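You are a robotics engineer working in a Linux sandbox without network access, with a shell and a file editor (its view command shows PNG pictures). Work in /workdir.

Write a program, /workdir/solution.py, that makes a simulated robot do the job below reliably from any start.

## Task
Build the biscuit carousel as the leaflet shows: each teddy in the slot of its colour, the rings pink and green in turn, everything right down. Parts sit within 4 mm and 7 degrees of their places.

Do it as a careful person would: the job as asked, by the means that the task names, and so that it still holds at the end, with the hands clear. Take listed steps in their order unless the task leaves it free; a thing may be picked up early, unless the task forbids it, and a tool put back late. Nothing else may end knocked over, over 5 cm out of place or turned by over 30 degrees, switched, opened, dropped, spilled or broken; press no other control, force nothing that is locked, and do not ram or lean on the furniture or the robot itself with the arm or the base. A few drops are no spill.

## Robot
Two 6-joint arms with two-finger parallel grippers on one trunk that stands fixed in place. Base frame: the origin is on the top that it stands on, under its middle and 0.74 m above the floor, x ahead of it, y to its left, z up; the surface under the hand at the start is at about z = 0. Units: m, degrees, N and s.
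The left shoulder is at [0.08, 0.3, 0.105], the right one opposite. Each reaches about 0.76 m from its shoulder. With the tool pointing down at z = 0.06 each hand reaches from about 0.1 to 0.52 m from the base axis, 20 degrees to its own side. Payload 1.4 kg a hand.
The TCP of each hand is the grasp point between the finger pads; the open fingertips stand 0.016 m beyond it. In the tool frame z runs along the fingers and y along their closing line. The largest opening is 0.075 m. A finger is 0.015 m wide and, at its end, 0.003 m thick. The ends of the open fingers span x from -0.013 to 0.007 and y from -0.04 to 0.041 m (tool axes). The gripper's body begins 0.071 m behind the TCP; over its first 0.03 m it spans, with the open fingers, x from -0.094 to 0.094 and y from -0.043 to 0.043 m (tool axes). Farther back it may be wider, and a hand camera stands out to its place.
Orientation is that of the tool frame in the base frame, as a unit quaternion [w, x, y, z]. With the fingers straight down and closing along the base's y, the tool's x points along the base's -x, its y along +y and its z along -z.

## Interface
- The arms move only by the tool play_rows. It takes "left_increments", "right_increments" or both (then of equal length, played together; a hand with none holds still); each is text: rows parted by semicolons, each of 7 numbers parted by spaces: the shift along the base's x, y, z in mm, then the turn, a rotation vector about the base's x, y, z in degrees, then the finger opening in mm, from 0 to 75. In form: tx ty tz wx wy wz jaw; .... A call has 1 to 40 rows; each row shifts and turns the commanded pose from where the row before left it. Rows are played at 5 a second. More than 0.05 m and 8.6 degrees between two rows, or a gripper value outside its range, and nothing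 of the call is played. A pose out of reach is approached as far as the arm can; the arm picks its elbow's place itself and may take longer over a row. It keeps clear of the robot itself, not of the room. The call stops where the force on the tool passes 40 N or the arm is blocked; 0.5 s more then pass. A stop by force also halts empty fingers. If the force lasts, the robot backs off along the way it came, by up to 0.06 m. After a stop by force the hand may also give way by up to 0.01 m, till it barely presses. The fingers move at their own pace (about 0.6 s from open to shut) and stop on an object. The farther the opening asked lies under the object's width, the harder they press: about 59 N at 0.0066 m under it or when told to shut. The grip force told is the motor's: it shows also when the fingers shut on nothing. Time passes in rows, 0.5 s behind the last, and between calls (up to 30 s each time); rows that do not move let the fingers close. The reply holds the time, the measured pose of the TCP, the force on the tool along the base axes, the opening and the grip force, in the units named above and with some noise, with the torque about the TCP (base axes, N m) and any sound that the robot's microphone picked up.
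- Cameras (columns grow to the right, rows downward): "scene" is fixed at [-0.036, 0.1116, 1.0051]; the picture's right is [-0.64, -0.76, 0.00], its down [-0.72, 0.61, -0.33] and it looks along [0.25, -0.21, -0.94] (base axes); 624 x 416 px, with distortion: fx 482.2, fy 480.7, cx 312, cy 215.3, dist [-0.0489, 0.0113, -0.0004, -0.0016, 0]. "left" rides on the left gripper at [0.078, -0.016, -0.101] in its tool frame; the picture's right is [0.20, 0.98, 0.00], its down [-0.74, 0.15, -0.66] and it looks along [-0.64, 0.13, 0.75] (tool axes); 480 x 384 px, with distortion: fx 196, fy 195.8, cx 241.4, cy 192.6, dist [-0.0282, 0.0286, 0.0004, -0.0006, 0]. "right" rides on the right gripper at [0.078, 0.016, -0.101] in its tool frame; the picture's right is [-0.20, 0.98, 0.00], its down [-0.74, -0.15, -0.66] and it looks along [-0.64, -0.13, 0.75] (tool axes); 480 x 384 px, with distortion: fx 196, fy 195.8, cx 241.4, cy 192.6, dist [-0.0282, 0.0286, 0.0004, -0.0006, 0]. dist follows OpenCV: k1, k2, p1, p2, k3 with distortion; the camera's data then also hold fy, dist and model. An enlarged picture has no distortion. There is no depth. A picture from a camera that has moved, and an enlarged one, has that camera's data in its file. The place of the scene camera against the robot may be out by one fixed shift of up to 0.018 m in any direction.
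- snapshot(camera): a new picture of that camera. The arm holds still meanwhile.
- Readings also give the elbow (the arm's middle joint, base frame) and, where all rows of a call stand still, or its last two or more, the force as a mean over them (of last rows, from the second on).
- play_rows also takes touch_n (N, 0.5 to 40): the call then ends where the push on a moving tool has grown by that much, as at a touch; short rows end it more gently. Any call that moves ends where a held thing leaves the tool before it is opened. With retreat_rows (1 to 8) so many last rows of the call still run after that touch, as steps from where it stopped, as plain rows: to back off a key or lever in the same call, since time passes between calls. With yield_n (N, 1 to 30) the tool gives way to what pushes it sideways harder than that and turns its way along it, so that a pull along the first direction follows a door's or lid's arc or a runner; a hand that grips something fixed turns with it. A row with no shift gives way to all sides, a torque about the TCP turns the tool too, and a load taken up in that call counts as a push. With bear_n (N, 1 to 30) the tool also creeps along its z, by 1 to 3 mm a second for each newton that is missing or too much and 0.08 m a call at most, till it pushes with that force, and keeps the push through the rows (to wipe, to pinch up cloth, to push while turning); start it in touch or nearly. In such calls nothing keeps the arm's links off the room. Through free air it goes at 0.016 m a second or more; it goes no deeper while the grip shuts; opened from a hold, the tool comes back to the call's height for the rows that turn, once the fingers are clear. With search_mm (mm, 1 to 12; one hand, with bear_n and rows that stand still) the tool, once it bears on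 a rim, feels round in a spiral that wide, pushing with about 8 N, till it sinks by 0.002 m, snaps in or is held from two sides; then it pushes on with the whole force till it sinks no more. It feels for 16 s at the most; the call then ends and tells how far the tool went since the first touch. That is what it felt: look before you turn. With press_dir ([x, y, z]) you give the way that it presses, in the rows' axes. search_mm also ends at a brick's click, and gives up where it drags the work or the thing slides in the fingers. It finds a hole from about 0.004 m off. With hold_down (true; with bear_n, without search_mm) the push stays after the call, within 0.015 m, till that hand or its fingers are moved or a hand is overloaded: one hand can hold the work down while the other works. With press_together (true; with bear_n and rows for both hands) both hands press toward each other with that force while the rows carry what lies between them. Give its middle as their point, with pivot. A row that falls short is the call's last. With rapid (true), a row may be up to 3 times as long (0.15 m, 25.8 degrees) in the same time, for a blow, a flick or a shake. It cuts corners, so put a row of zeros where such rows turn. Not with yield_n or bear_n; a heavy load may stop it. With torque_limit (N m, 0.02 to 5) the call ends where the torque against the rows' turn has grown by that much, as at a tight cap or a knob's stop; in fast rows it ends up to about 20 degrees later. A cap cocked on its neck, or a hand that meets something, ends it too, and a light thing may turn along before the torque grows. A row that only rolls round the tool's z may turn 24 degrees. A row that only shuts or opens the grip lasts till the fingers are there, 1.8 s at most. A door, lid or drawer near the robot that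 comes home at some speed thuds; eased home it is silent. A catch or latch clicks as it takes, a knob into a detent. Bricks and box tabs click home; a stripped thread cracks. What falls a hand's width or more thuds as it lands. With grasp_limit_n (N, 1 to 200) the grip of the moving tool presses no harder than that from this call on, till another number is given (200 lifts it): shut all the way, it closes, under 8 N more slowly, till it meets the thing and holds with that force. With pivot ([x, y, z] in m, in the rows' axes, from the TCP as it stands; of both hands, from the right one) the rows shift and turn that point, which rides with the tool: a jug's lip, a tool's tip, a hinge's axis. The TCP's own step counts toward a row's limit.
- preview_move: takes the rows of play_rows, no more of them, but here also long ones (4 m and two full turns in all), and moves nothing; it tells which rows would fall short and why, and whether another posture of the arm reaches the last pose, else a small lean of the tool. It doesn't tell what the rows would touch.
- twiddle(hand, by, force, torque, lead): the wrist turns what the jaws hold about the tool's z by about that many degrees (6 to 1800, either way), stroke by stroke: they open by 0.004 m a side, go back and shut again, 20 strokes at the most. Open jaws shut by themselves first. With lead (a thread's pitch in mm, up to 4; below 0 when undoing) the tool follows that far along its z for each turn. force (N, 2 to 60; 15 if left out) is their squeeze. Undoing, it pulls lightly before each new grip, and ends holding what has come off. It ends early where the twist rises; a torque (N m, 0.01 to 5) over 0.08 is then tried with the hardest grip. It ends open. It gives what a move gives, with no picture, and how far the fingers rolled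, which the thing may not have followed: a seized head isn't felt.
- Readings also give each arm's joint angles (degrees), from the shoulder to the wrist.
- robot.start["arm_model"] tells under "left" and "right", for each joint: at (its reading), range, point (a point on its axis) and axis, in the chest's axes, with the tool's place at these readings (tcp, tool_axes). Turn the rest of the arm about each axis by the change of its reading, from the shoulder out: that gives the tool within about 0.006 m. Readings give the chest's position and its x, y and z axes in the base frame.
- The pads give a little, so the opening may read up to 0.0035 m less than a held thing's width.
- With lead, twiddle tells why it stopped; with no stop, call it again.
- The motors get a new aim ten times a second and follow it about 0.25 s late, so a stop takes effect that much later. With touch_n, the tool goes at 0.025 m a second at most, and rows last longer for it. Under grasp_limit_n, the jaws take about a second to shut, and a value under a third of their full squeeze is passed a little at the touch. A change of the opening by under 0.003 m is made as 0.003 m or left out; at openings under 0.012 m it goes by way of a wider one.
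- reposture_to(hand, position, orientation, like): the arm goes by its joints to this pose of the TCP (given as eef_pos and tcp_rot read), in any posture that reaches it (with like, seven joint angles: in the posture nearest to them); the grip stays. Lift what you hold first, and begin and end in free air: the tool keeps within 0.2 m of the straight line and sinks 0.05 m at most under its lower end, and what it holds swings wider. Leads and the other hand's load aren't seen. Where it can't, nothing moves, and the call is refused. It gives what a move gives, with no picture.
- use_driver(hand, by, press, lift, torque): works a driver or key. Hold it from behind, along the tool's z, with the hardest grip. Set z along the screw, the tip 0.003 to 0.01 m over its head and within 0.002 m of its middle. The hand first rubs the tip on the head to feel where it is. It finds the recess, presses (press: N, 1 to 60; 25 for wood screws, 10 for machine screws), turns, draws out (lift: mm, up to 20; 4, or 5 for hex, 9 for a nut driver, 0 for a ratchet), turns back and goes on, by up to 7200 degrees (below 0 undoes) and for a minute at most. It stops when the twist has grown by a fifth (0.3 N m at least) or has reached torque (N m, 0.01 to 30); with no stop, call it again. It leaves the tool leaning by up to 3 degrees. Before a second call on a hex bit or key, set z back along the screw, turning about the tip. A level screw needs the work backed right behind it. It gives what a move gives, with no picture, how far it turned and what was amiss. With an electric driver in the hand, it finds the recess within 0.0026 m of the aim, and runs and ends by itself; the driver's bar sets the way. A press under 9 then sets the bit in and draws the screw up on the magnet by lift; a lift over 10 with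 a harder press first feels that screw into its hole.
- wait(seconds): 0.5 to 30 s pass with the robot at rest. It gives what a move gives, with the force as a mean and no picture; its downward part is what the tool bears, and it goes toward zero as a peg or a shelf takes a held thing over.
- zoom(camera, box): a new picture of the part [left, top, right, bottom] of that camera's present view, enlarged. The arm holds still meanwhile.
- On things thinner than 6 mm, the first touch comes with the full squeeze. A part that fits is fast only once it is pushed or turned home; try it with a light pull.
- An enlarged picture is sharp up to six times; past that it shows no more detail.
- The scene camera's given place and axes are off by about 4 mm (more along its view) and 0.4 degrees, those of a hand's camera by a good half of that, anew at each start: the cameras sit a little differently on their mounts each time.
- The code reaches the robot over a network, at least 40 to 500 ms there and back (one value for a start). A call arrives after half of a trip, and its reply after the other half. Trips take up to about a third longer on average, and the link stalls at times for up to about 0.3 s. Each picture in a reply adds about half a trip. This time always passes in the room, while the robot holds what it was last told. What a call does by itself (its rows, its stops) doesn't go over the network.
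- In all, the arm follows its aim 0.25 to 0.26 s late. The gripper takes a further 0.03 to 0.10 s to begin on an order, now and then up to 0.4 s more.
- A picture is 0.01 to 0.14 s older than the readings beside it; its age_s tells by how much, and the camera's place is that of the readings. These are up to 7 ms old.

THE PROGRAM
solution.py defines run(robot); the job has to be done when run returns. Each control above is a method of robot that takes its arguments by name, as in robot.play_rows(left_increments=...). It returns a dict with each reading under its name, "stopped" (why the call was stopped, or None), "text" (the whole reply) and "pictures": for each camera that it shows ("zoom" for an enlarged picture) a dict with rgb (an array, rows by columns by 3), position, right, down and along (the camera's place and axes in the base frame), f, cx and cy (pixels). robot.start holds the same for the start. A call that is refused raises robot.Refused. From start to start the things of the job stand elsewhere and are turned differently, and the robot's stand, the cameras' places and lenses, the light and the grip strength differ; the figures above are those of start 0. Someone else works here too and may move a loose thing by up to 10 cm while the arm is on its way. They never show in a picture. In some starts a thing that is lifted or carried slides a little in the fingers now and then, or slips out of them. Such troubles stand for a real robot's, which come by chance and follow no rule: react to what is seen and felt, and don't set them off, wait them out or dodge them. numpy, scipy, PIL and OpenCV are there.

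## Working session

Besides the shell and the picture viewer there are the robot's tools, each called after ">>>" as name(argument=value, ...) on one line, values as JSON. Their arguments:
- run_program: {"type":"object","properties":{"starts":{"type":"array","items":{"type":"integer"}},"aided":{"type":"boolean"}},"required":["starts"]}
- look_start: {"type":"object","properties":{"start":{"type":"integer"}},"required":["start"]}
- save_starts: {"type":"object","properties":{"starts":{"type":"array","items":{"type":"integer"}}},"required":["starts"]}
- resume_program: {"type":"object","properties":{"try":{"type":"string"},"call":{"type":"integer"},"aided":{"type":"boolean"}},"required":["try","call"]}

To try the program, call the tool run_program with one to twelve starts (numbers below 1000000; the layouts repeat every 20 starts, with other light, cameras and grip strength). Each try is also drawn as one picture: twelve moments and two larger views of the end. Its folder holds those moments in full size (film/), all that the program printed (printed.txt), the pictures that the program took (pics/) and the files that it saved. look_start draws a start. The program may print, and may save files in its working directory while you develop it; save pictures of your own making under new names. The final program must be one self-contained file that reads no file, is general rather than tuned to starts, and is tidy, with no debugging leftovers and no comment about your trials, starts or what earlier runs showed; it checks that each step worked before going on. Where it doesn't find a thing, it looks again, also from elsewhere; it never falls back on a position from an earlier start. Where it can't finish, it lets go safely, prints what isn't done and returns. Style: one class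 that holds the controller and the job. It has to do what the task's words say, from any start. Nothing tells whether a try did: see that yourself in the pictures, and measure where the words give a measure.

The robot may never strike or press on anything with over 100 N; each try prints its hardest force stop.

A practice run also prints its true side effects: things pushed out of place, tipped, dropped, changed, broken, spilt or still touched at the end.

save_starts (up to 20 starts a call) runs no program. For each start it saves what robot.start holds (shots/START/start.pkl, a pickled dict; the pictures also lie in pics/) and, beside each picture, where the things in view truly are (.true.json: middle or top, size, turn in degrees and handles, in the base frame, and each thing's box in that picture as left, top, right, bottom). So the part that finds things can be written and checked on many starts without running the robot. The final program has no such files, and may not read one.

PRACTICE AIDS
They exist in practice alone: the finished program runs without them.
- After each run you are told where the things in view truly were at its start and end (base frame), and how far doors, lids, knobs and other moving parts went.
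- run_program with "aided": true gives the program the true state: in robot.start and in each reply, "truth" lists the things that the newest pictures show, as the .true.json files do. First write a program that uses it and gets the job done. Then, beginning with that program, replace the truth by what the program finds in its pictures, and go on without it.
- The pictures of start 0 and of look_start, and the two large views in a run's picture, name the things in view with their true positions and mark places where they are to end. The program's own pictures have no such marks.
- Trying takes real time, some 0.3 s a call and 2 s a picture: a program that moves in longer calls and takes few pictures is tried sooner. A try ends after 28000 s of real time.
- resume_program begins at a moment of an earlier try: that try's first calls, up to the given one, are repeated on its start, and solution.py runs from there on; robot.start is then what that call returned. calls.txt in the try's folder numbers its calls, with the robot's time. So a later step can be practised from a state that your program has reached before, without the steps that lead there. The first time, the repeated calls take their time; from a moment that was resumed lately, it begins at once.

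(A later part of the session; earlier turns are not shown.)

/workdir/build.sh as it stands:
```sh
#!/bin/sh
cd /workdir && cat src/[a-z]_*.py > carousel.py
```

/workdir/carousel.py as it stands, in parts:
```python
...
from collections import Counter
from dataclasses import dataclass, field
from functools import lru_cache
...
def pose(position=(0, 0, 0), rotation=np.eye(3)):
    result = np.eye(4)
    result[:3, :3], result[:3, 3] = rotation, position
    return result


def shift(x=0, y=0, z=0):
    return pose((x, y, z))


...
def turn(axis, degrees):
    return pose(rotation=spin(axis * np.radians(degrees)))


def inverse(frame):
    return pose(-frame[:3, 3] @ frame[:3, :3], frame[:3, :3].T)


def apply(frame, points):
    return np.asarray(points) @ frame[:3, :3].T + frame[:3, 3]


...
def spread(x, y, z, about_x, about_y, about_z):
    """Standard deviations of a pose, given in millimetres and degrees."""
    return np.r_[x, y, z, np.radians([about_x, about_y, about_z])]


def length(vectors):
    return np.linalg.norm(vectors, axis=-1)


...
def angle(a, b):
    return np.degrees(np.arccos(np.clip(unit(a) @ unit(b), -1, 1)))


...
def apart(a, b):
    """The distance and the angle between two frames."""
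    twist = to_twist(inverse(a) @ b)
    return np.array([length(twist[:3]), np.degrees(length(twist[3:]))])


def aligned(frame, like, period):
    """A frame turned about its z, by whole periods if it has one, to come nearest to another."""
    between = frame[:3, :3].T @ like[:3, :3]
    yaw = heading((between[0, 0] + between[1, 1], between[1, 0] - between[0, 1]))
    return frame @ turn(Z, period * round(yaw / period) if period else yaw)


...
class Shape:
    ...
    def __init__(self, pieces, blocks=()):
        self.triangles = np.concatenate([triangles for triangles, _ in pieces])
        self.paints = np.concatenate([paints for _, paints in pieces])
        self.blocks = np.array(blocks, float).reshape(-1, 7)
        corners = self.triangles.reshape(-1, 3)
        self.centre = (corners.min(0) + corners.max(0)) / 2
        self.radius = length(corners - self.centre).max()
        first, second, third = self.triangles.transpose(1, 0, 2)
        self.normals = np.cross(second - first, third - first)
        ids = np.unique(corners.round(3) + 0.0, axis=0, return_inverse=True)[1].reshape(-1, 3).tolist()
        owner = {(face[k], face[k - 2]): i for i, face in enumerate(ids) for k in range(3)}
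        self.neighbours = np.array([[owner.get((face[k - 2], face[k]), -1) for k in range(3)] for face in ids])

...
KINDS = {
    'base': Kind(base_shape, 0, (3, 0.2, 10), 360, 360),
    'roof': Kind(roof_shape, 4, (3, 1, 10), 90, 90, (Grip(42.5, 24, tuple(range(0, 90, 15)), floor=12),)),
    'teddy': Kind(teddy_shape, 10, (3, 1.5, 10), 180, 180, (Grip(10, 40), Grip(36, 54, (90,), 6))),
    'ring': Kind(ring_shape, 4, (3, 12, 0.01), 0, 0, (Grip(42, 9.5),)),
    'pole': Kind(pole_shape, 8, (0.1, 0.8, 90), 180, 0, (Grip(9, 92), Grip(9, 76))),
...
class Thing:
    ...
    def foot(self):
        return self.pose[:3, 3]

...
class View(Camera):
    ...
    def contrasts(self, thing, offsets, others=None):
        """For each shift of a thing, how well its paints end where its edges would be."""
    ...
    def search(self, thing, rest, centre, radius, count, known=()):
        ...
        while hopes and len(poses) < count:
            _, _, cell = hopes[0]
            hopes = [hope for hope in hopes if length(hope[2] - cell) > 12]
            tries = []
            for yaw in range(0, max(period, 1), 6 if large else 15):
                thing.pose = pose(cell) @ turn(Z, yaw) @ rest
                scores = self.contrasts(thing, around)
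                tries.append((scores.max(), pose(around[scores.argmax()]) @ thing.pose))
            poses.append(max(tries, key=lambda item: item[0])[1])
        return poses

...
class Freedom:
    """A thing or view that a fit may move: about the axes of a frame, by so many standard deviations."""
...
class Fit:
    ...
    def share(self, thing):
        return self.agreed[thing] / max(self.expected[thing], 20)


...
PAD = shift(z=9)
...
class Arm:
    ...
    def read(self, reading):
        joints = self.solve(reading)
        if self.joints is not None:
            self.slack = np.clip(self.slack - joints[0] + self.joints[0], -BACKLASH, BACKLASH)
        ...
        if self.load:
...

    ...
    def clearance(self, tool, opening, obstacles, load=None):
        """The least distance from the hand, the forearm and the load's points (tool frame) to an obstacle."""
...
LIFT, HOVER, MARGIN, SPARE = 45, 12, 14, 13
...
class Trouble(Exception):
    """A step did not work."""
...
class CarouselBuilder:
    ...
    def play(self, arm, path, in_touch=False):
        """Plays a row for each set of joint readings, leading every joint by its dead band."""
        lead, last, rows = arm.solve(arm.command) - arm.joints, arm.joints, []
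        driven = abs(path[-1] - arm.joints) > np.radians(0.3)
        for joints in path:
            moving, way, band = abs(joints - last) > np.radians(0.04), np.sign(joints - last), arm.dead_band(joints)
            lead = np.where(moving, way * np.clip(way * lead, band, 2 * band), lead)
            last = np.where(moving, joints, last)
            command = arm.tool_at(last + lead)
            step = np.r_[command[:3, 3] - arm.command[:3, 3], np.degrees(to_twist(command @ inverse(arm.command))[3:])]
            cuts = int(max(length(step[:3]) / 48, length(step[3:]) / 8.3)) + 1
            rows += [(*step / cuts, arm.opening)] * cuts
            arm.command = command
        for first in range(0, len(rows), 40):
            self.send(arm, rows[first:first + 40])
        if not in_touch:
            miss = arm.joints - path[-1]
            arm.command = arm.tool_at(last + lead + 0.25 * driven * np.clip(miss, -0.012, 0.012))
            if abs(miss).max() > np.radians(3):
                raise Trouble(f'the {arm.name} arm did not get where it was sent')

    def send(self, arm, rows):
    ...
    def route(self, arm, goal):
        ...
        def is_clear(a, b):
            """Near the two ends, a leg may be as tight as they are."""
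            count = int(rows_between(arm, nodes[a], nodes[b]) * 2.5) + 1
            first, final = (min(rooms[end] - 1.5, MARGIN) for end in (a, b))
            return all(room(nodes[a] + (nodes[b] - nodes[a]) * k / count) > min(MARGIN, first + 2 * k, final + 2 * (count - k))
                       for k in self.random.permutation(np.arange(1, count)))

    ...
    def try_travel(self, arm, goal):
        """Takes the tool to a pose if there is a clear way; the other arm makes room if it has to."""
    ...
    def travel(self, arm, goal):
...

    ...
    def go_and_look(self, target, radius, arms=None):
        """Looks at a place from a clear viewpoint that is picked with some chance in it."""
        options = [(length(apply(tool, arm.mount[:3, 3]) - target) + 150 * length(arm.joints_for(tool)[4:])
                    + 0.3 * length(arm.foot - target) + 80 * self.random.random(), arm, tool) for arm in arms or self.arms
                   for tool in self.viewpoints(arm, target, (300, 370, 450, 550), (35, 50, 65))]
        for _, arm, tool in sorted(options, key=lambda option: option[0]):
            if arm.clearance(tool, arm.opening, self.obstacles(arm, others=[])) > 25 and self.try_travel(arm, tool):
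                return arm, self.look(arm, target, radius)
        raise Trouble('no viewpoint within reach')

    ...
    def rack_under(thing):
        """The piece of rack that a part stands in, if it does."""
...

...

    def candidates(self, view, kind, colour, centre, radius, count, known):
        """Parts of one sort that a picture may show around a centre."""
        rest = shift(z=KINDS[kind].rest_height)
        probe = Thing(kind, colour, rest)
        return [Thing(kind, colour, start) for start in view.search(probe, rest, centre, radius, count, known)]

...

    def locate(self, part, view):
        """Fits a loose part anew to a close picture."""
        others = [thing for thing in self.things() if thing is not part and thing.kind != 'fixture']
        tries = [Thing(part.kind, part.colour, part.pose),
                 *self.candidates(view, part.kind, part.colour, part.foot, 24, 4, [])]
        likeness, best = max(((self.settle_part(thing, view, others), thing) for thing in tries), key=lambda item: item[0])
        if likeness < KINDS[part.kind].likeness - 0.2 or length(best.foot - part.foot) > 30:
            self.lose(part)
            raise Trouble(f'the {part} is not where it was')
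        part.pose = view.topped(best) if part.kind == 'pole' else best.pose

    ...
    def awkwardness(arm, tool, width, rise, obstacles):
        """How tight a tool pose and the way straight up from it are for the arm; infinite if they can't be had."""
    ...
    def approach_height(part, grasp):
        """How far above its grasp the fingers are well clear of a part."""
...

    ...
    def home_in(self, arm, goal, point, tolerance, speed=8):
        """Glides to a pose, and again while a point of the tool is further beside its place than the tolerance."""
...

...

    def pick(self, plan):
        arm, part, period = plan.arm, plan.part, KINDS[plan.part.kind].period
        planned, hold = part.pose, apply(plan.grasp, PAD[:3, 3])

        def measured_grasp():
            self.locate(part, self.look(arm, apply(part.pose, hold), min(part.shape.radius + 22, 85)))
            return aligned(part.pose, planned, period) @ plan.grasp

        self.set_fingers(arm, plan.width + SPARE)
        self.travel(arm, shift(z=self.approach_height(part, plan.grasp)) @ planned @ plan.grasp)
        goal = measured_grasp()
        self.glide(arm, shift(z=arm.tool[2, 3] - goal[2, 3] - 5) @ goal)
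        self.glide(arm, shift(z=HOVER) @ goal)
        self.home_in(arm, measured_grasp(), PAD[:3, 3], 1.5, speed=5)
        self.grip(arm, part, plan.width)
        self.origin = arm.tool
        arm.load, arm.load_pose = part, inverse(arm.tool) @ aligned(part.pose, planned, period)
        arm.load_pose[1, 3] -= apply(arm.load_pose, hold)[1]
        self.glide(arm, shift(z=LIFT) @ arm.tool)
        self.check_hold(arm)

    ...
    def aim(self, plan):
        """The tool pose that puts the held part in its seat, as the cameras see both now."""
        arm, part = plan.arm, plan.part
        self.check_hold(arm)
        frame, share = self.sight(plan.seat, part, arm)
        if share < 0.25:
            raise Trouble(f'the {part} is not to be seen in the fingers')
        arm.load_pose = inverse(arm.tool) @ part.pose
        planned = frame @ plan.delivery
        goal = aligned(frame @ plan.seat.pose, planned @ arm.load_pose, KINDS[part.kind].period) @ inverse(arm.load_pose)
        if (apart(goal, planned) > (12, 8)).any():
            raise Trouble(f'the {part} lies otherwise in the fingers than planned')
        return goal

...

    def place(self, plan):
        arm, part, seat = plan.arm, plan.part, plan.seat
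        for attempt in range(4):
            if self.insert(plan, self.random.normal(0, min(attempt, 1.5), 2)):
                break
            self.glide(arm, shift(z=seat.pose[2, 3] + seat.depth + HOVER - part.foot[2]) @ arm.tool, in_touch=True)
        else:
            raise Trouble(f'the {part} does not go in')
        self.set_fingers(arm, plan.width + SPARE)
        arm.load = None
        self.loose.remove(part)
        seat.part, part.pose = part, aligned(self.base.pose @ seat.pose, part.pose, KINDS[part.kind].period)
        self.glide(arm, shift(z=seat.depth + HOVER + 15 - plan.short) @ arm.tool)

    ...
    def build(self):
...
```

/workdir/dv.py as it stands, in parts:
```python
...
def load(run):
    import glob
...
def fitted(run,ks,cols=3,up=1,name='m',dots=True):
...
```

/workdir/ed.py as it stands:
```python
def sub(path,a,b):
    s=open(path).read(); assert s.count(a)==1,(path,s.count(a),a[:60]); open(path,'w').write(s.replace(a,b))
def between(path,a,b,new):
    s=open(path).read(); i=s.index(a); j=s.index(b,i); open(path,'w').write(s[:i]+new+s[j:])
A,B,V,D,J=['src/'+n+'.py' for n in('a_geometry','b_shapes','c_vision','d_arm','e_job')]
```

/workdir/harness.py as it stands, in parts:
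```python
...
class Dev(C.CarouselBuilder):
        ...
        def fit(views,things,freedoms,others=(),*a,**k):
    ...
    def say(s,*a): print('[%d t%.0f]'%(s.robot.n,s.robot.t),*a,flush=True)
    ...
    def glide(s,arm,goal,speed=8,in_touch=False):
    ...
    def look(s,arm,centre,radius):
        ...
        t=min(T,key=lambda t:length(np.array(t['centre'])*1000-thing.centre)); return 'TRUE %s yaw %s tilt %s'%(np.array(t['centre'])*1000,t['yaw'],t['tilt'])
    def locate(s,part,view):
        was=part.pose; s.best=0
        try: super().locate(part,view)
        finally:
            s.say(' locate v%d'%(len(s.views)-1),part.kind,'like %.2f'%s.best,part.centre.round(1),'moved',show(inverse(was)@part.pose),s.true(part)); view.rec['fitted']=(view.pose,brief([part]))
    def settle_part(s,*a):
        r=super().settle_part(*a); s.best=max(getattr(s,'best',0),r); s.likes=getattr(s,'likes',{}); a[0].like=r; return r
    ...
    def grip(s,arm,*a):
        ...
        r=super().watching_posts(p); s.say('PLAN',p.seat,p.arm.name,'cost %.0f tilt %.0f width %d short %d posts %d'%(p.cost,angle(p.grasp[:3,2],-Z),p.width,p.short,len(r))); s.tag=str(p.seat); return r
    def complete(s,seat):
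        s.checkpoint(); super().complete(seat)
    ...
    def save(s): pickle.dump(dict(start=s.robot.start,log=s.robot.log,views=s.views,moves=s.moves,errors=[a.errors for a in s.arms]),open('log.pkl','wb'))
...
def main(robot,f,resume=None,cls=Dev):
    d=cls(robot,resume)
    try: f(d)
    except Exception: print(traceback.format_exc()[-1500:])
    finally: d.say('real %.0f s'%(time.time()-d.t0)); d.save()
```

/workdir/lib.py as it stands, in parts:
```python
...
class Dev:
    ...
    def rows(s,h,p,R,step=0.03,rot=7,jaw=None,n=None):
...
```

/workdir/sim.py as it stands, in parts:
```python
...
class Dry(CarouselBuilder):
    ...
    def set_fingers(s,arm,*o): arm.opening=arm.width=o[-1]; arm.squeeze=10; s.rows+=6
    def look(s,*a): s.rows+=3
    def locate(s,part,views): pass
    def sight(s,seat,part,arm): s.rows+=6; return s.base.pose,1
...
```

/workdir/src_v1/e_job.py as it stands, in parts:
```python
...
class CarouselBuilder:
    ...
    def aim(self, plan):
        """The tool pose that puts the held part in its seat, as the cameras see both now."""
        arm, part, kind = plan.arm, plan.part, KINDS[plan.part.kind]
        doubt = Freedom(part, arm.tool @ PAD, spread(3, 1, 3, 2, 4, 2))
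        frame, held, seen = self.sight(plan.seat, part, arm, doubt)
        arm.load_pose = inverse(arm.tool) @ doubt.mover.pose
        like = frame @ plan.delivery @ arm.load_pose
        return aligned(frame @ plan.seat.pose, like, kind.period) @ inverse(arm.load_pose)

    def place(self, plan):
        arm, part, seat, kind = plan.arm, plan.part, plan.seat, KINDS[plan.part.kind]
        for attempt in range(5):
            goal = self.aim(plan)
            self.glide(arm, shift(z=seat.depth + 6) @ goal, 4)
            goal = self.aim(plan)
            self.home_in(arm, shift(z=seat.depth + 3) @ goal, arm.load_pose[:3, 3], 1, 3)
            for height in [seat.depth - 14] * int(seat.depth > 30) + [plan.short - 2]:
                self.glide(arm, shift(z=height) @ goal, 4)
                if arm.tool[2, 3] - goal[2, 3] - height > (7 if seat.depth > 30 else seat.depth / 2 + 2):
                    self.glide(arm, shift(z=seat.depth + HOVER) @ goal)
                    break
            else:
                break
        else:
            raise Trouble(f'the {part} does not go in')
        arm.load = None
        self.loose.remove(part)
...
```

>>> resume_program(try="018_start4", call=487, aided=true)

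```text
start 4: the program ran to its end; ended at 984 s after 16 calls; force stops 0; side effects: cr kiss0 broken; cr topper is still touched; picture: runs/023_start4/film.png
truly, at the start (base frame, m): carousel base middle [0.364, -0.054, 0.065], turned -89.0 degrees; carousel teddy middle [0.401, 0.175, 0.042], turned -90.0 degrees; striped sugar pole middle [0.466, 0.301, 0.067], turned -90.0 degrees; meringue middle [0.267, -0.217, 0.017], turned -87.0 degrees; carousel teddy middle [0.401, 0.295, 0.042], turned -90.0 degrees; striped sugar pole middle [0.466, 0.253, 0.067], turned -90.0 degrees; meringue middle [0.27, -0.267, 0.017], turned -87.0 degrees; carousel teddy middle [0.401, 0.115, 0.042], turned -90.0 degrees; striped sugar pole middle [0.466, 0.205, 0.067], turned -90.0 degrees; meringue middle [0.272, -0.317, 0.017], turned -87.0 degrees; carousel teddy middle [0.401, 0.235, 0.042], turned -90.0 degrees; striped sugar pole middle [0.466, 0.157, 0.067], turned -90.0 degrees; meringue middle [0.275, -0.367, 0.017], turned -87.0 degrees; ring biscuit middle [0.315, 0.315, 0.016], turned 150.0 degrees; ring biscuit middle [0.331, 0.205, 0.016], turned -90.0 degrees; ring biscuit middle [0.331, 0.123, 0.016], turned -90.0 degrees
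truly, at the end (base frame, m): carousel base middle [0.364, -0.054, 0.065], turned -90.0 degrees; meringue middle [0.407, -0.011, 0.129], turned -114.0 degrees; carousel teddy middle [0.364, -0.112, 0.047], turned 180.0 degrees; striped sugar pole middle [0.406, -0.011, 0.067], turned -128.0 degrees; meringue middle [0.318, -0.093, 0.129], turned 8.0 degrees; carousel teddy middle [0.422, -0.054, 0.047], turned -90.0 degrees; striped sugar pole middle [0.32, -0.095, 0.067], turned -118.0 degrees; meringue middle [0.272, -0.317, 0.017], turned -87.0 degrees; carousel teddy middle [0.364, 0.005, 0.047], turned 0.0 degrees; striped sugar pole middle [0.321, -0.011, 0.067], turned -116.0 degrees; meringue middle [0.404, -0.096, 0.129], turned -28.0 degrees; ring biscuit middle [0.364, -0.054, 0.068], turned 137.0 degrees; ring biscuit middle [0.364, -0.054, 0.052], turned -96.0 degrees; carousel roof middle [0.363, -0.053, 0.133], turned -91.0 degrees; heart topper middle [0.365, -0.063, 0.199], turned -90.0 degrees; carousel leaflet middle [0.619, -0.069, 0.133], turned -87.0 degrees
[487 t0] RECOVER [('left', 'None', 0, 74.5), ('right', 'None', 0, 37.4)]
[489 t956] PLAN pink heart left cost 12 tilt 45 width 8 short 0 posts 3
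[494 t969]  locate v0 heart like 0.73 [464.4 119.8  42.3] moved [8.  4.4 4.1 1.4 0.3 2.9] 
[497 t972]  locate v1 heart like 0.64 [463.5 122.3  39.5] moved [ 2.5  0.7 -2.9  0.1 -0.1  0.5] 
[499 t976]  held width 9.0 force 11.3 steps 1
[503 t983]  sight v2 heart 0.35/237 0.92/313; 0.47/221 0.92/312; part [-8.3 -1.1 12.6 -0.9  1.2 -0.6] base [-2.3  0.3 -1.7 -0.1  0.1 -2. ] 
Traceback (most recent call last):
  File "/workdir/harness.py", line 88, in main
    try: f(d)
         ~^^^
  File "solution.py", line 10, in go
    d.glide(arm, shift(z=seat.depth + 7) @ d.aim(plan), 4); goal=d.aim(plan)
                                           ~~~~~^^^^^^
  File "/workdir/carousel.py", line 1357, in aim
    raise Trouble(f'the {part} lies otherwise in the fingers than planned')
carousel.Trouble: the pink heart lies otherwise in the fingers than planned

[503 t983] real 28 s
```

```bash
cd /workdir; python3 -c "
import dv
L=dv.load('023'); dv.fitted(L,[0,1,2,3],2,up=1)
print([ (v['rgb'].shape, v['f']) for v in L['views']])
"
```

```text
[((299540,), 486.5), ((304661,), 475.3), ((295113,), 324.6), ((316862,), 480.5)]
```

View /workdir/v/m.png

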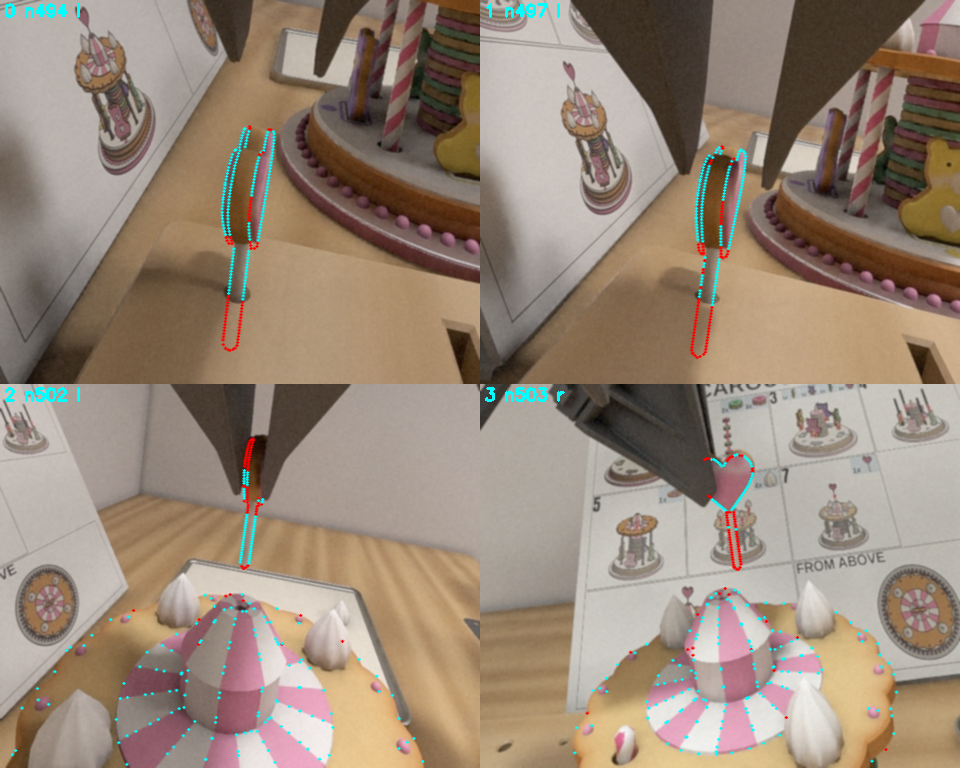

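```bash
cd /workdir; python3 - <<'E'
from ed import *
import dv
L=dv.load('023'); print([t for t in L['views'][-1]['truth'] if 'heart' in t['name'] or 'roof' in t['name']])
sub(A,"from dataclasses import","from copy import copy\nfrom dataclasses import")
between(J,"    def settle_part(","    def candidates(",'''    def settle_part(self, thing, view, others, aside=()):
        """Fits a part that rests about where it is thought to be, and tells how like it the picture is."""
        kind, aside = KINDS[thing.kind], [copy(each) for each in aside]

        def settle(leeway, reaches):
            doubts = [Freedom(each, pose(thing.centre), spread(1.2, 1.2, 1.2, 0.3, 0.3, 0.3)) for each in aside]
            return fit([view, *aside], [thing], [Freedom(thing, pose(thing.foot), leeway), *doubts],
                       others + self.rack_under(thing), reaches)

        thing.pose = shift(z=kind.rest_height - thing.foot[2]) @ thing.pose
        rise, lean, yaw = kind.leeway
        result = settle(spread(10, 10, rise, lean, lean, yaw), (5, 2.5, 1.2, 0.8))
        if thing.kind == 'ring' and angle(thing.pose[:3, 2], Z) < 7:
            thing.pose = pose(thing.foot)
            result = settle(spread(5, 5, 3, 0.3, 0.3, 0.01), (2, 1))
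        contrast = np.mean([each.contrasts(thing, np.zeros((1, 3)), others) for each in (view, *aside)])
        return (result.share(thing) + contrast) / 2

''')
sub(J,'''    def locate(self, part, view):
        """Fits a loose part anew to a close picture."""''','''    def locate(self, part, view, aside=()):
        """Fits a loose part anew to a close picture, and for its distance to pictures from aside."""''')
sub(J,"        likeness, best = max(((self.settle_part(thing, view, others), thing) for thing in tries), key=lambda item: item[0])","        likeness, best = max(((self.settle_part(thing, view, others, aside), thing) for thing in tries), key=first)")
between(J,"    def pick(self","        self.grip(arm, part",'''    def go_beside(self, arm, part, above):
        """Goes near a pose above a part, but turned round the part to see it from another side."""
        obstacles, pivot = self.obstacles(arm, others=[]), pose(part.centre)
        tools = [(self.awkwardness(arm, tool, arm.opening, 0, obstacles) - abs(yaw) / 8 + rise / 20, tool)
                 for yaw, rise in product((-40, -30, -20, 20, 30, 40), (0, 25, 50))
                 for tool in [shift(z=rise) @ pivot @ turn(Z, yaw) @ inverse(pivot) @ above]
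                 if arm.clearance(tool, arm.opening, obstacles) > MARGIN]
        cost, tool = min([(np.inf, None), *tools], key=first)
        return cost < 20 and self.try_travel(arm, tool)

    def pick(self, plan):
        arm, part, period = plan.arm, plan.part, KINDS[plan.part.kind].period
        planned, hold, rise = part.pose, apply(plan.grasp, PAD[:3, 3]), self.approach_height(part, plan.grasp)

        def measure(aside):
            view = self.look(arm, (part.centre + apply(part.pose, hold)) / 2, min(part.shape.radius + 22, 85))
            self.locate(part, view, aside)
            return view

        def grasp(height):
            return shift(z=height) @ aligned(part.pose, planned, period) @ plan.grasp

        self.set_fingers(arm, plan.width + SPARE)
        aside = [measure([])] if self.go_beside(arm, part, grasp(rise)) else []
        self.travel(arm, grasp(rise))
        measure(aside)
        self.glide(arm, grasp(rise - 8))
        self.glide(arm, grasp(HOVER))
        measure(aside)
        self.home_in(arm, grasp(0), PAD[:3, 3], 1.5, speed=5)
''')
sub(A,"def length(vectors):","def first(items):\n    return items[0]\n\n\ndef length(vectors):")
for f in (V,J):
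    s=open(f).read().replace("key=lambda item: item[0])","key=first)").replace("key=lambda option: option[0])","key=first)"); open(f,'w').write(s)
sub(J,"        for first in range(0, len(rows), 40):\n            self.send(arm, rows[first:first + 40])","        for done in range(0, len(rows), 40):\n            self.send(arm, rows[done:done + 40])")
sub(J,"            first, final = (min(rooms[end] - 1.5, MARGIN) for end in (a, b))","            early, late = (min(rooms[end] - 1.5, MARGIN) for end in (a, b))")
sub(J,"min(MARGIN, first + 2 * k, final + 2 * (count - k))","min(MARGIN, early + 2 * k, late + 2 * (count - k))")
sub(B,"        first, second, third = self.triangles.transpose(1, 0, 2)\n        self.normals = np.cross(second - first, third - first)","        a, b, c = self.triangles.transpose(1, 0, 2)\n        self.normals = np.cross(b - a, c - a)")
sub('harness.py',"def locate(s,part,view):","def locate(s,part,view,aside=()):")
sub('harness.py',"super().locate(part,view)","super().locate(part,view,aside)")
sub('sim.py',"def locate(s,part,views): pass","def locate(s,*a): pass")
E
./build.sh
```

```text
[{'name': 'carousel roof', 'centre': [0.363, -0.053, 0.133], 'size': [0.16, 0.16, 0.05], 'yaw': -91.0, 'tilt': 0, 'foot_top_z': [0.108, 0.158]}]
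```

>>> resume_program(try="018_start4", call=487, aided=true)

```text
start 4: the program ran to its end; ended at 1011 s after 42 calls; force stops 0; side effects: cr kiss0 broken; cr topper is still touched; picture: runs/024_start4/film.png
truly, at the start (base frame, m): carousel base middle [0.364, -0.054, 0.065], turned -89.0 degrees; carousel teddy middle [0.401, 0.175, 0.042], turned -90.0 degrees; striped sugar pole middle [0.466, 0.301, 0.067], turned -90.0 degrees; meringue middle [0.267, -0.217, 0.017], turned -87.0 degrees; carousel teddy middle [0.401, 0.295, 0.042], turned -90.0 degrees; striped sugar pole middle [0.466, 0.253, 0.067], turned -90.0 degrees; meringue middle [0.27, -0.267, 0.017], turned -87.0 degrees; carousel teddy middle [0.401, 0.115, 0.042], turned -90.0 degrees; striped sugar pole middle [0.466, 0.205, 0.067], turned -90.0 degrees; meringue middle [0.272, -0.317, 0.017], turned -87.0 degrees; carousel teddy middle [0.401, 0.235, 0.042], turned -90.0 degrees; striped sugar pole middle [0.466, 0.157, 0.067], turned -90.0 degrees; meringue middle [0.275, -0.367, 0.017], turned -87.0 degrees; ring biscuit middle [0.315, 0.315, 0.016], turned 150.0 degrees; ring biscuit middle [0.331, 0.205, 0.016], turned -90.0 degrees; ring biscuit middle [0.331, 0.123, 0.016], turned -90.0 degrees
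truly, at the end (base frame, m): carousel base middle [0.364, -0.054, 0.065], turned -90.0 degrees; carousel teddy middle [0.306, -0.054, 0.047], turned -90.0 degrees; meringue middle [0.407, -0.013, 0.128], turned -114.0 degrees; carousel teddy middle [0.364, -0.112, 0.047], turned 180.0 degrees; striped sugar pole middle [0.407, -0.012, 0.067], turned -128.0 degrees; meringue middle [0.32, -0.096, 0.128], turned 8.0 degrees; carousel teddy middle [0.422, -0.054, 0.047], turned -90.0 degrees; meringue middle [0.272, -0.317, 0.017], turned -87.0 degrees; carousel teddy middle [0.364, 0.005, 0.047], turned 0.0 degrees; striped sugar pole middle [0.321, -0.012, 0.067], turned -116.0 degrees; meringue middle [0.406, -0.097, 0.128], turned -28.0 degrees; ring biscuit middle [0.365, -0.054, 0.068], turned 137.0 degrees; ring biscuit middle [0.364, -0.054, 0.052], turned -96.0 degrees; carousel roof middle [0.365, -0.055, 0.132], turned -92.0 degrees; heart topper middle [0.364, -0.056, 0.172], turned -91.0 degrees; carousel leaflet middle [0.619, -0.069, 0.133], turned -87.0 degrees
7] moved [ 0.1  0.  -0.9  0.3 -0.5  0.8] 
[503 t981]  held width 9.0 force 10.2 steps 1
[507 t987]  sight v3 heart 0.51/261 0.91/310; 0.51/258 0.91/309; part [-0.6 -0.9  2.5  0.4 -0.2 -0.7] base [-2.5  0.7 -1.6  0.   0.2 -2. ] 
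[508 t990]   glide [-0.7 -0.8  0.1] miss [ 1.  -0.4 -4.3] F [-2.0, 1.5, -1.4] sq 10.3
[510 t990]  sight v5 heart 0.50/261 0.92/312; 0.52/257 0.91/313; part [-0.2  0.2  0.1  0.3  1.7 -0. ] base [-2.2  0.6 -1.4 -0.1  0.1 -2.1] 
[511 t993]   glide [-1.3  1.6  1.3] miss [ 0.1 -0.8  1.8] F [3.0, -2.8, 3.1] sq 9.7
[512 t995]   glide [  0.    1.  -11.8] miss [-0.2  0.1  0.2] F [2.8, -1.9, 1.6] sq 9.9
[514 t995]  sight v7 heart 0.61/238 0.93/316; part [ 0.2 -0.2 -0.6 -0.   0.7  0.4] base [-2.7  0.4 -1.  -0.2  0.2 -2.2] 
[514 t995] H 10 above seat [-0.3  0.8 10.1]
[515 t998]   glide [ 0.3 -0.8 -6.3] miss [-0.  -0.1  0.7] F [0.4, 0.4, 0.8] sq 10.3
[517 t998]  sight v9 heart 0.57/225 0.92/322; 0.60/226 0.93/322; part [-0.4 -0.2 -0.4  0.3 -0.9 -0.2] base [-2.8  0.3 -1.2 -0.2  0.2 -2.2] 
[517 t998] H 4 above seat [-0.1  0.4  5.3]
[518 t1000]   glide [ 0.3  0.1 -7.3] miss [ 0.  -0.3  1.4] F [2.3, 0.5, 3.2] sq 10.6
[520 t1000]  sight v11 heart 0.61/205 0.94/325; 0.64/206 0.93/326; part [-0.4 -0.5 -0.9  0.2  0.8  0.3] base [-2.5  0.5 -0.7 -0.2  0.1 -2.1] 
[520 t1000] H -2 above seat [-0.4  0.5 -0.2]
[521 t1004]   glide [ 0.4 -0.2 -8.3] miss [ 1.6 -3.1  6.5] F [1.3, 0.8, 6.5] sq 10.8
[523 t1004]  sight v13 heart 0.64/207 0.93/331; part [-0.5  0.  -0.7 -0.  -1.6 -0.3] base [-1.3 -1.1 -1.7 -0.   0.3 -2.3] 
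[523 t1004] H -8 above seat [-0.7  0.6 -0.5]
[524 t1007]   glide [ -0.9   2.1 -12.9] miss [ 1.8 -5.9 11.4] F [0.0, 0.4, 7.1] sq 9.6
[526 t1007]  sight v15 heart 0.63/205 0.94/324; part [ 0.1  0.1 -0.5 -0.7  2.6 -0.8] base [-0.9 -0.7 -3.   0.1  0.2 -2.2] 
[526 t1007] H -14 above seat [-0.8 -1.4 -0.4]
[527 t1010]   glide [ -0.9   4.1 -17.1] miss [ 2.2 -8.6 15.8] F [-0.4, 2.1, 7.9] sq 9.9
[529 t1010]  sight v17 heart 0.63/204 0.94/322; part [-0.5 -0.2 -1.1 -0.5  3.9 -1.1] base [-0.8 -0.4 -3.5  0.2  0.1 -2.1] 
Traceback (most recent call last):
  File "/workdir/harness.py", line 88, in main
    try: f(d)
         ~^^^
  File "solution.py", line 14, in go
    g=d.aim(plan); d.say('H',h,'above seat',(arm.tool[:3,3]-g[:3,3]).round(1))
  File "/workdir/carousel.py", line 1384, in aim
    raise Trouble(f'the {part} lies otherwise in the fingers than planned')
carousel.Trouble: the pink heart lies otherwise in the fingers than planned

[529 t1010] real 175 s
```

```bash
cd /workdir; python3 - <<'E'
from ed import *
between(J,"        planned = frame @ plan.delivery\n","    def place(",'''        like = frame @ plan.delivery @ arm.load_pose
        return aligned(frame @ plan.seat.pose, like, KINDS[part.kind].period) @ inverse(arm.load_pose)

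    def insert(self, plan, nudge):
        """Lowers the held part into its seat, and tells whether it is seen to be down."""
        arm, depth = plan.arm, plan.seat.depth
        goal = self.aim(plan)
        if (apart(goal, self.base.pose @ plan.delivery) > (14, 10)).any():
            raise Trouble(f'the {plan.part} lies otherwise in the fingers than planned')
        self.glide(arm, shift(z=depth + 7) @ goal, 4)
        goal = self.aim(plan)
        self.home_in(arm, shift(*nudge, depth + 4) @ goal, arm.load_pose[:3, 3], 1, 3)
        for height in [depth - 14] * int(depth > 30) + [plan.short - 2]:
            self.glide(arm, shift(z=height) @ goal, 4, in_touch=True)
            if arm.tool[2, 3] - goal[2, 3] > height + 8:
                break
        goal = self.aim(plan)
        return arm.tool[2, 3] - goal[2, 3] < plan.short + 5

''')
sub('harness.py',"    def complete(s,seat):","""    def aim(s,p):
        g=super().aim(p); s.say('   above',(apply(p.arm.tool,p.arm.load_pose[:3,3])-apply(g,p.arm.load_pose[:3,3])).round(1)); return g
    def complete(s,seat):""")
sub('harness.py',"finally: d.say('real %.0f s'%(time.time()-d.t0)); d.save()","finally: d.say('real %.0f s'%(time.time()-d.t0)); d.save(); print('\\n'*3)")
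E
./build.sh; cat > solution.py <<'E'
import sys; sys.path.insert(0,'/workdir')
from harness import *
def run(robot): main(robot,lambda d:d.build())
E
```

```text
(no output)
```

>>> run_program(starts=[0,1,2], aided=true)

```text
start 0: the program ran to its end; ended at 317 s after 111 calls; force stops 0; side effects: none; picture: runs/025_start0/film.png
truly, at the start (base frame, m): carousel base middle [0.342, -0.109, 0.065], turned -89.0 degrees; carousel teddy middle [0.351, 0.125, 0.042], turned -90.0 degrees; striped sugar pole middle [0.419, 0.248, 0.067], turned -90.0 degrees; meringue middle [0.22, -0.274, 0.017], turned -89.0 degrees; carousel teddy middle [0.351, 0.245, 0.042], turned -90.0 degrees; striped sugar pole middle [0.416, 0.203, 0.067], turned -90.0 degrees; meringue middle [0.221, -0.324, 0.017], turned -89.0 degrees; carousel teddy middle [0.351, 0.065, 0.042], turned -90.0 degrees; striped sugar pole middle [0.416, 0.155, 0.067], turned -90.0 degrees; meringue middle [0.222, -0.374, 0.017], turned -89.0 degrees; carousel teddy middle [0.351, 0.185, 0.042], turned -90.0 degrees; striped sugar pole middle [0.416, 0.107, 0.067], turned -90.0 degrees; ring biscuit middle [0.239, 0.288, 0.014], turned -178.0 degrees; ring biscuit middle [0.281, 0.155, 0.016], turned -90.0 degrees; ring biscuit middle [0.279, 0.061, 0.016], turned 14.0 degrees; ring biscuit middle [0.069, 0.151, 0.008], turned -159.0 degrees
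truly, at the end (base frame, m): carousel base middle [0.342, -0.109, 0.065], turned -89.0 degrees; carousel teddy middle [0.351, 0.125, 0.042], turned -90.0 degrees; striped sugar pole middle [0.419, 0.248, 0.067], turned -90.0 degrees; carousel teddy middle [0.351, 0.245, 0.042], turned -90.0 degrees; striped sugar pole middle [0.416, 0.203, 0.067], turned -90.0 degrees; meringue middle [0.221, -0.324, 0.017], turned -89.0 degrees; carousel teddy middle [0.351, 0.065, 0.042], turned -90.0 degrees; striped sugar pole middle [0.416, 0.155, 0.067], turned -90.0 degrees; meringue middle [0.222, -0.374, 0.017], turned -89.0 degrees; carousel teddy middle [0.351, 0.185, 0.042], turned -90.0 degrees; striped sugar pole middle [0.416, 0.107, 0.067], turned -90.0 degrees; meringue middle [0.223, -0.424, 0.017], turned -89.0 degrees; ring biscuit middle [0.239, 0.288, 0.014], turned -178.0 degrees; ring biscuit middle [0.281, 0.155, 0.016], turned -90.0 degrees; ring biscuit middle [0.279, 0.061, 0.016], turned 14.0 degrees; ring biscuit middle [0.069, 0.151, 0.008], turned -159.0 degrees
 v36
[90 t257] stock v37
[92 t260] stock v38
[95 t273] stock v39
[95 t273] PLAN pink ring right cost 13 tilt 24 width 42 short 0 posts 3
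   SHORT right hand out of reach, approached as far as the arm can row 29 (row 29: the arm would meet the other arm; short by 0.004 m and 1.0 degrees)
Trying again: the right arm stopped: out of reach.
[99 t295] RECOVER [('left', 'None', 0.0, 75.0), ('right', 'None', 0.1, 54.9)]
[105 t303] stock v40 red pole 0.60 [426. 103.   8.];
[105 t303] PLAN pink ring right cost 13 tilt 24 width 42 short 0 posts 3
   SHORT right hand out of reach, approached as far as the arm can row 17 (row 17: the arm would meet the other arm; short by 0.006 m and 4.0 degrees)
Trying again: the right arm stopped: out of reach.
[108 t314] RECOVER [('left', 'None', 0.0, 75.0), ('right', 'None', 0.0, 54.9)]
   SHORT right hand out of reach, approached as far as the arm can row 3 (row 3: the arm would meet the other arm; short by 0.006 m and 0.0 degrees)
                                 ~~~~~~~^^
  File "/workdir/carousel.py", line 1490, in build
    self.complete(seat)
    ~~~~~~~~~~~~~^^^^^^
  File "/workdir/harness.py", line 79, in complete
    s.checkpoint(); super().complete(seat)
                    ~~~~~~~~~~~~~~~~^^^^^^
  File "/workdir/carousel.py", line 1460, in complete
    self.recover()
    ~~~~~~~~~~~~^^
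  File "/workdir/harness.py", line 81, in recover
    s.say('RECOVER',[(a.name,str(a.load),a.squeeze,round(a.width,1)) for a in s.arms]); super().recover()
                                                                                        ~~~~~~~~~~~~~~~^^
  File "/workdir/carousel.py", line 1477, in recover
    self.glide(arm, higher, in_touch=True)
    ~~~~~~~~~~^^^^^^^^^^^^^^^^^^^^^^^^^^^^
  File "/workdir/harness.py", line 44, in glide
    a=arm.tool; super().glide(arm,goal,speed,in_touch)
                ~~~~~~~~~~~~~^^^^^^^^^^^^^^^^^^^^^^^^^
  File "/workdir/carousel.py", line 929, in glide
    self.play(arm, path, in_touch)
    ~~~~~~~~~^^^^^^^^^^^^^^^^^^^^^
  File "/workdir/harness.py", line 41, in play
    try: super().play(arm,path,in_touch)
         ~~~~~~~~~~~~^^^^^^^^^^^^^^^^^^^
  File "/workdir/carousel.py", line 901, in play
    self.send(arm, rows[done:done + 40])
    ~~~~~~~~~^^^^^^^^^^^^^^^^^^^^^^^^^^^
  File "/workdir/carousel.py", line 915, in send
    raise Trouble(f'the {arm.name} arm stopped: {reply["stopped"] or "out of reach"}')
carousel.Trouble: the right arm stopped: out of reach

[111 t317] real 284 s

start 1: the program ran to its end; ended at 251 s after 80 calls; force stops 0; side effects: none; picture: runs/025_start1/film.png
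truly, at the start (base frame, m): carousel base middle [0.368, -0.104, 0.065], turned -92.0 degrees; carousel teddy middle [0.401, 0.125, 0.042], turned -90.0 degrees; striped sugar pole middle [0.466, 0.251, 0.067], turned -90.0 degrees; meringue middle [0.268, -0.263, 0.017], turned -94.0 degrees; carousel teddy middle [0.401, 0.245, 0.042], turned -90.0 degrees; striped sugar pole middle [0.466, 0.203, 0.067], turned -90.0 degrees; meringue middle [0.264, -0.313, 0.017], turned -94.0 degrees; carousel teddy middle [0.401, 0.065, 0.042], turned -90.0 degrees; striped sugar pole middle [0.466, 0.155, 0.067], turned -90.0 degrees; carousel teddy middle [0.401, 0.185, 0.042], turned -90.0 degrees; striped sugar pole middle [0.466, 0.107, 0.067], turned -90.0 degrees; ring biscuit middle [0.295, 0.272, 0.016], turned 142.0 degrees; ring biscuit middle [0.331, 0.155, 0.016], turned -90.0 degrees; ring biscuit middle [0.331, 0.073, 0.016], turned -90.0 degrees; ring biscuit middle [0.174, 0.253, 0.008], turned 7.0 degrees; ring biscuit middle [0.241, 0.1, 0.016], turned -99.0 degrees
truly, at the end (base frame, m): carousel base middle [0.368, -0.104, 0.065], turned -92.0 degrees; carousel teddy middle [0.401, 0.125, 0.042], turned -90.0 degrees; striped sugar pole middle [0.466, 0.251, 0.067], turned -90.0 degrees; meringue middle [0.268, -0.263, 0.017], turned -94.0 degrees; carousel teddy middle [0.401, 0.245, 0.042], turned -90.0 degrees; striped sugar pole middle [0.466, 0.203, 0.067], turned -90.0 degrees; meringue middle [0.264, -0.313, 0.017], turned -94.0 degrees; carousel teddy middle [0.401, 0.065, 0.042], turned -90.0 degrees; striped sugar pole middle [0.466, 0.155, 0.067], turned -90.0 degrees; meringue middle [0.26, -0.363, 0.017], turned -94.0 degrees;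 carousel teddy middle [0.401, 0.185, 0.042], turned -90.0 degrees; striped sugar pole middle [0.466, 0.107, 0.067], turned -90.0 degrees; meringue middle [0.256, -0.413, 0.017], turned -94.0 degrees; ring biscuit middle [0.295, 0.272, 0.016], turned 142.0 degrees; ring biscuit middle [0.331, 0.155, 0.016], turned -90.0 degrees; ring biscuit middle [0.331, 0.073, 0.016], turned -90.0 degrees
[55 t184] stock v22
[58 t198] stock v23 green ring 0.75 [178. 261.   0.];
[58 t198] PLAN pink ring right cost 13 tilt 45 width 42 short 8 posts 3
   SHORT right hand out of reach, approached as far as the arm can row 24 (row 24: the arm would meet the other arm; short by 0.007 m and 3.0 degrees)
Trying again: the right arm stopped: out of reach.
[61 t216] RECOVER [('left', 'None', 0.0, 75.1), ('right', 'None', 0.1, 55.1)]
[64 t219] PLAN pink ring right cost 13 tilt 45 width 42 short 8 posts 3
   SHORT right hand out of reach, approached as far as the arm can row 3 (row 3: the arm would meet the other arm; short by 0.003 m and 3.0 degrees)
Trying again: the right arm stopped: out of reach.
[66 t226] RECOVER [('left', 'None', 0.0, 75.1), ('right', 'None', 0.1, 55.1)]
[68 t228] PLAN pink ring right cost 13 tilt 45 width 42 short 8 posts 3
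   SHORT right hand out of reach, approached as far as the arm can row 1 (row 1: the arm would meet the other arm; short by 0.004 m and 2.0 degrees)
Trying again: the right arm stopped: out of reach.
[70 t233] RECOVER [('left', 'None', 0.1, 75.1), ('right', 'None', 0.0, 55.1)]
[72 t235] PLAN pink ring right cost 13 tilt 45 width 42 short 8 posts 3
   SHORT right hand out of reach, approached as far as the arm can row 1 (row 1: the arm would meet the other arm; short by 0.003 m and 1.0 degrees)
Trying again: the right arm stopped: out of reach.
[74 t241] RECOVER [('left', 'None', 0.0, 75.1), ('right', 'None', 0.0, 55.1)]
[76 t243] PLAN pink ring right cost 13 tilt 45 width 42 short 8 posts 3
   SHORT right hand out of reach, approached as far as the arm can row 1 (row 1: the arm would meet the other arm; short by 0.003 m and 2.0 degrees)
Trying again: the right arm stopped: out of reach.
[78 t249] RECOVER [('left', 'None', 0.0, 75.1), ('right', 'None', 0.1, 55.1)]
Traceback (most recent call last):
  File "/workdir/harness.py", line 90, in main
    try: f(d)
         ~^^^
  File "solution.py", line 3, in <lambda>
    def run(robot): main(robot,lambda d:d.build())
                                        ~~~~~~~^^
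  File "/workdir/carousel.py", line 1490, in build
    self.complete(seat)
    ~~~~~~~~~~~~~^^^^^^
  File "/workdir/harness.py", line 79, in complete
    s.checkpoint(); super().complete(seat)
                    ~~~~~~~~~~~~~~~~^^^^^^
  File "/workdir/carousel.py", line 1461, in complete
    raise Trouble(f'the {seat} could not be placed')
carousel.Trouble: the pink ring could not be placed

[80 t251] real 225 s

start 2: the program ran to its end; ended at 293 s after 135 calls; force stops 0; side effects: cr ring2 is still touched; picture: runs/025_start2/film.png
truly, at the start (base frame, m): carousel base middle [0.352, -0.26, 0.065], turned -92.0 degrees; carousel teddy middle [0.401, -0.034, 0.042], turned -91.0 degrees; striped sugar pole middle [0.468, 0.091, 0.067], turned -91.0 degrees; meringue middle [0.243, -0.431, 0.017], turned -89.0 degrees; carousel teddy middle [0.403, 0.086, 0.042], turned -91.0 degrees; striped sugar pole middle [0.467, 0.043, 0.067], turned -91.0 degrees; meringue middle [0.244, -0.481, 0.017], turned -89.0 degrees; carousel teddy middle [0.401, -0.094, 0.042], turned -91.0 degrees; striped sugar pole middle [0.467, -0.005, 0.067], turned -91.0 degrees; meringue middle [0.245, -0.531, 0.017], turned -89.0 degrees; carousel teddy middle [0.402, 0.026, 0.042], turned -91.0 degrees; striped sugar pole middle [0.466, -0.053, 0.067], turned -91.0 degrees; meringue middle [0.246, -0.581, 0.017], turned -89.0 degrees; ring biscuit middle [0.342, 0.089, 0.016], turned -10.0 degrees; ring biscuit middle [0.332, -0.003, 0.016], turned -91.0 degrees; ring biscuit middle [0.311, -0.104, 0.016], turned -86.0 degrees
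truly, at the end (base frame, m): carousel base middle [0.368, -0.258, 0.065], turned -92.0 degrees; carousel teddy middle [0.402, -0.034, 0.042], turned -90.0 degrees; striped sugar pole middle [0.468, 0.091, 0.067], turned -90.0 degrees; meringue middle [0.243, -0.431, 0.017], turned -89.0 degrees; carousel teddy middle [0.403, 0.086, 0.042], turned -90.0 degrees; striped sugar pole middle [0.467, 0.043, 0.067], turned -90.0 degrees; meringue middle [0.244, -0.481, 0.017], turned -89.0 degrees; carousel teddy middle [0.401, -0.094, 0.042], turned -90.0 degrees; striped sugar pole middle [0.467, -0.005, 0.067], turned -90.0 degrees; meringue middle [0.245, -0.531, 0.017], turned -89.0 degrees; carousel teddy middle [0.402, 0.026, 0.042], turned -90.0 degrees; striped sugar pole middle [0.466, -0.053, 0.067], turned -90.0 degrees; meringue middle [0.246, -0.581, 0.017], turned -89.0 degrees; ring biscuit middle [0.342, 0.089, 0.016], turned -10.0 degrees; ring biscuit middle [0.332, -0.003, 0.016], turned -90.0 degrees; ring biscuit middle [0.351, -0.261, 0.151], turned -69.0 degrees
s [-0.2 -0.1 -2. ] F [0.5, -0.7, 0.6] sq 8.7
[108 t253]   glide [ -2.3  -2.3 -16. ] miss [0.7 1.1 1. ] F [2.4, 0.5, 0.7] sq 8.8
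[109 t259]   glide [ -0.7  -1.1 -92. ] miss [ 5.5  1.4 10.5] F [-1.8, 1.6, 3.5] sq 9.1
[111 t259]  sight v45 ring 0.84/248 0.35/220; part [-0.1 -0.1 -0.6  0.5 -0.2 -0.2] base None TRUE [ 367. -259.   46.] yaw -100.0 tilt 2
Trying again: the base is not where it was.
[111 t259] RECOVER [('left', 'None', 0.1, 74.9), ('right', 'pink ring', 9.1, 38.9)]
[118 t269] PLAN pink ring right cost 14 tilt 25 width 38 short 8 posts 3
[121 t271]  sight v47 ring 0.72/264 0.20/335; part [-0.8 -0.4  1.1  0.7  0.2 -0.1] base None TRUE [ 349. -261.  150.] yaw -114.0 tilt 1
Trying again: the base is not where it was.
[121 t271] RECOVER [('left', 'None', 0.1, 74.9), ('right', 'pink ring', 8.3, 38.9)]
[122 t272] PLAN pink ring right cost 14 tilt 25 width 38 short 8 posts 3
[125 t276]  sight v49 ring 0.64/258 0.14/365; part [-0.7 -0.2  1.2  0.4  0.5  0.2] base None TRUE [ 350. -259.  151.] yaw -84.0 tilt 1
Trying again: the base is not where it was.
[125 t276] RECOVER [('left', 'None', 0.1, 74.9), ('right', 'pink ring', 8.8, 38.9)]
[126 t277] PLAN pink ring right cost 14 tilt 25 width 38 short 8 posts 2
[130 t285]  sight v51 ring 0.73/264 0.17/330; part [-0.9  0.1  1.1  0.7  0.3 -0.1] base None TRUE [ 349. -261.  151.] yaw -129.0 tilt 1
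Trying again: the base is not where it was.
[130 t285] RECOVER [('left', 'None', 0.0, 74.9), ('right', 'pink ring', 8.5, 38.9)]
[131 t286] PLAN pink ring right cost 15 tilt 25 width 38 short 8 posts 3
[134 t292]  sight v53 ring 0.53/281 0.17/350; part [-1.2 -0.2  2.   0.4  0.6 -0.3] base None TRUE [ 351. -261.  151.] yaw -69.0 tilt 1
Trying again: the base is not where it was.
[134 t292] RECOVER [('left', 'None', 0.0, 74.9), ('right', 'pink ring', 8.8, 38.9)]
Traceback (most recent call last):
  File "/workdir/harness.py", line 90, in main
    try: f(d)
         ~^^^
  File "solution.py", line 3, in <lambda>
    def run(robot): main(robot,lambda d:d.build())
                                        ~~~~~~~^^
  File "/workdir/carousel.py", line 1490, in build
    self.complete(seat)
    ~~~~~~~~~~~~~^^^^^^
  File "/workdir/harness.py", line 79, in complete
    s.checkpoint(); super().complete(seat)
                    ~~~~~~~~~~~~~~~~^^^^^^
  File "/workdir/carousel.py", line 1461, in complete
    raise Trouble(f'the {seat} could not be placed')
carousel.Trouble: the pink ring could not be placed

[135 t293] real 339 s
```

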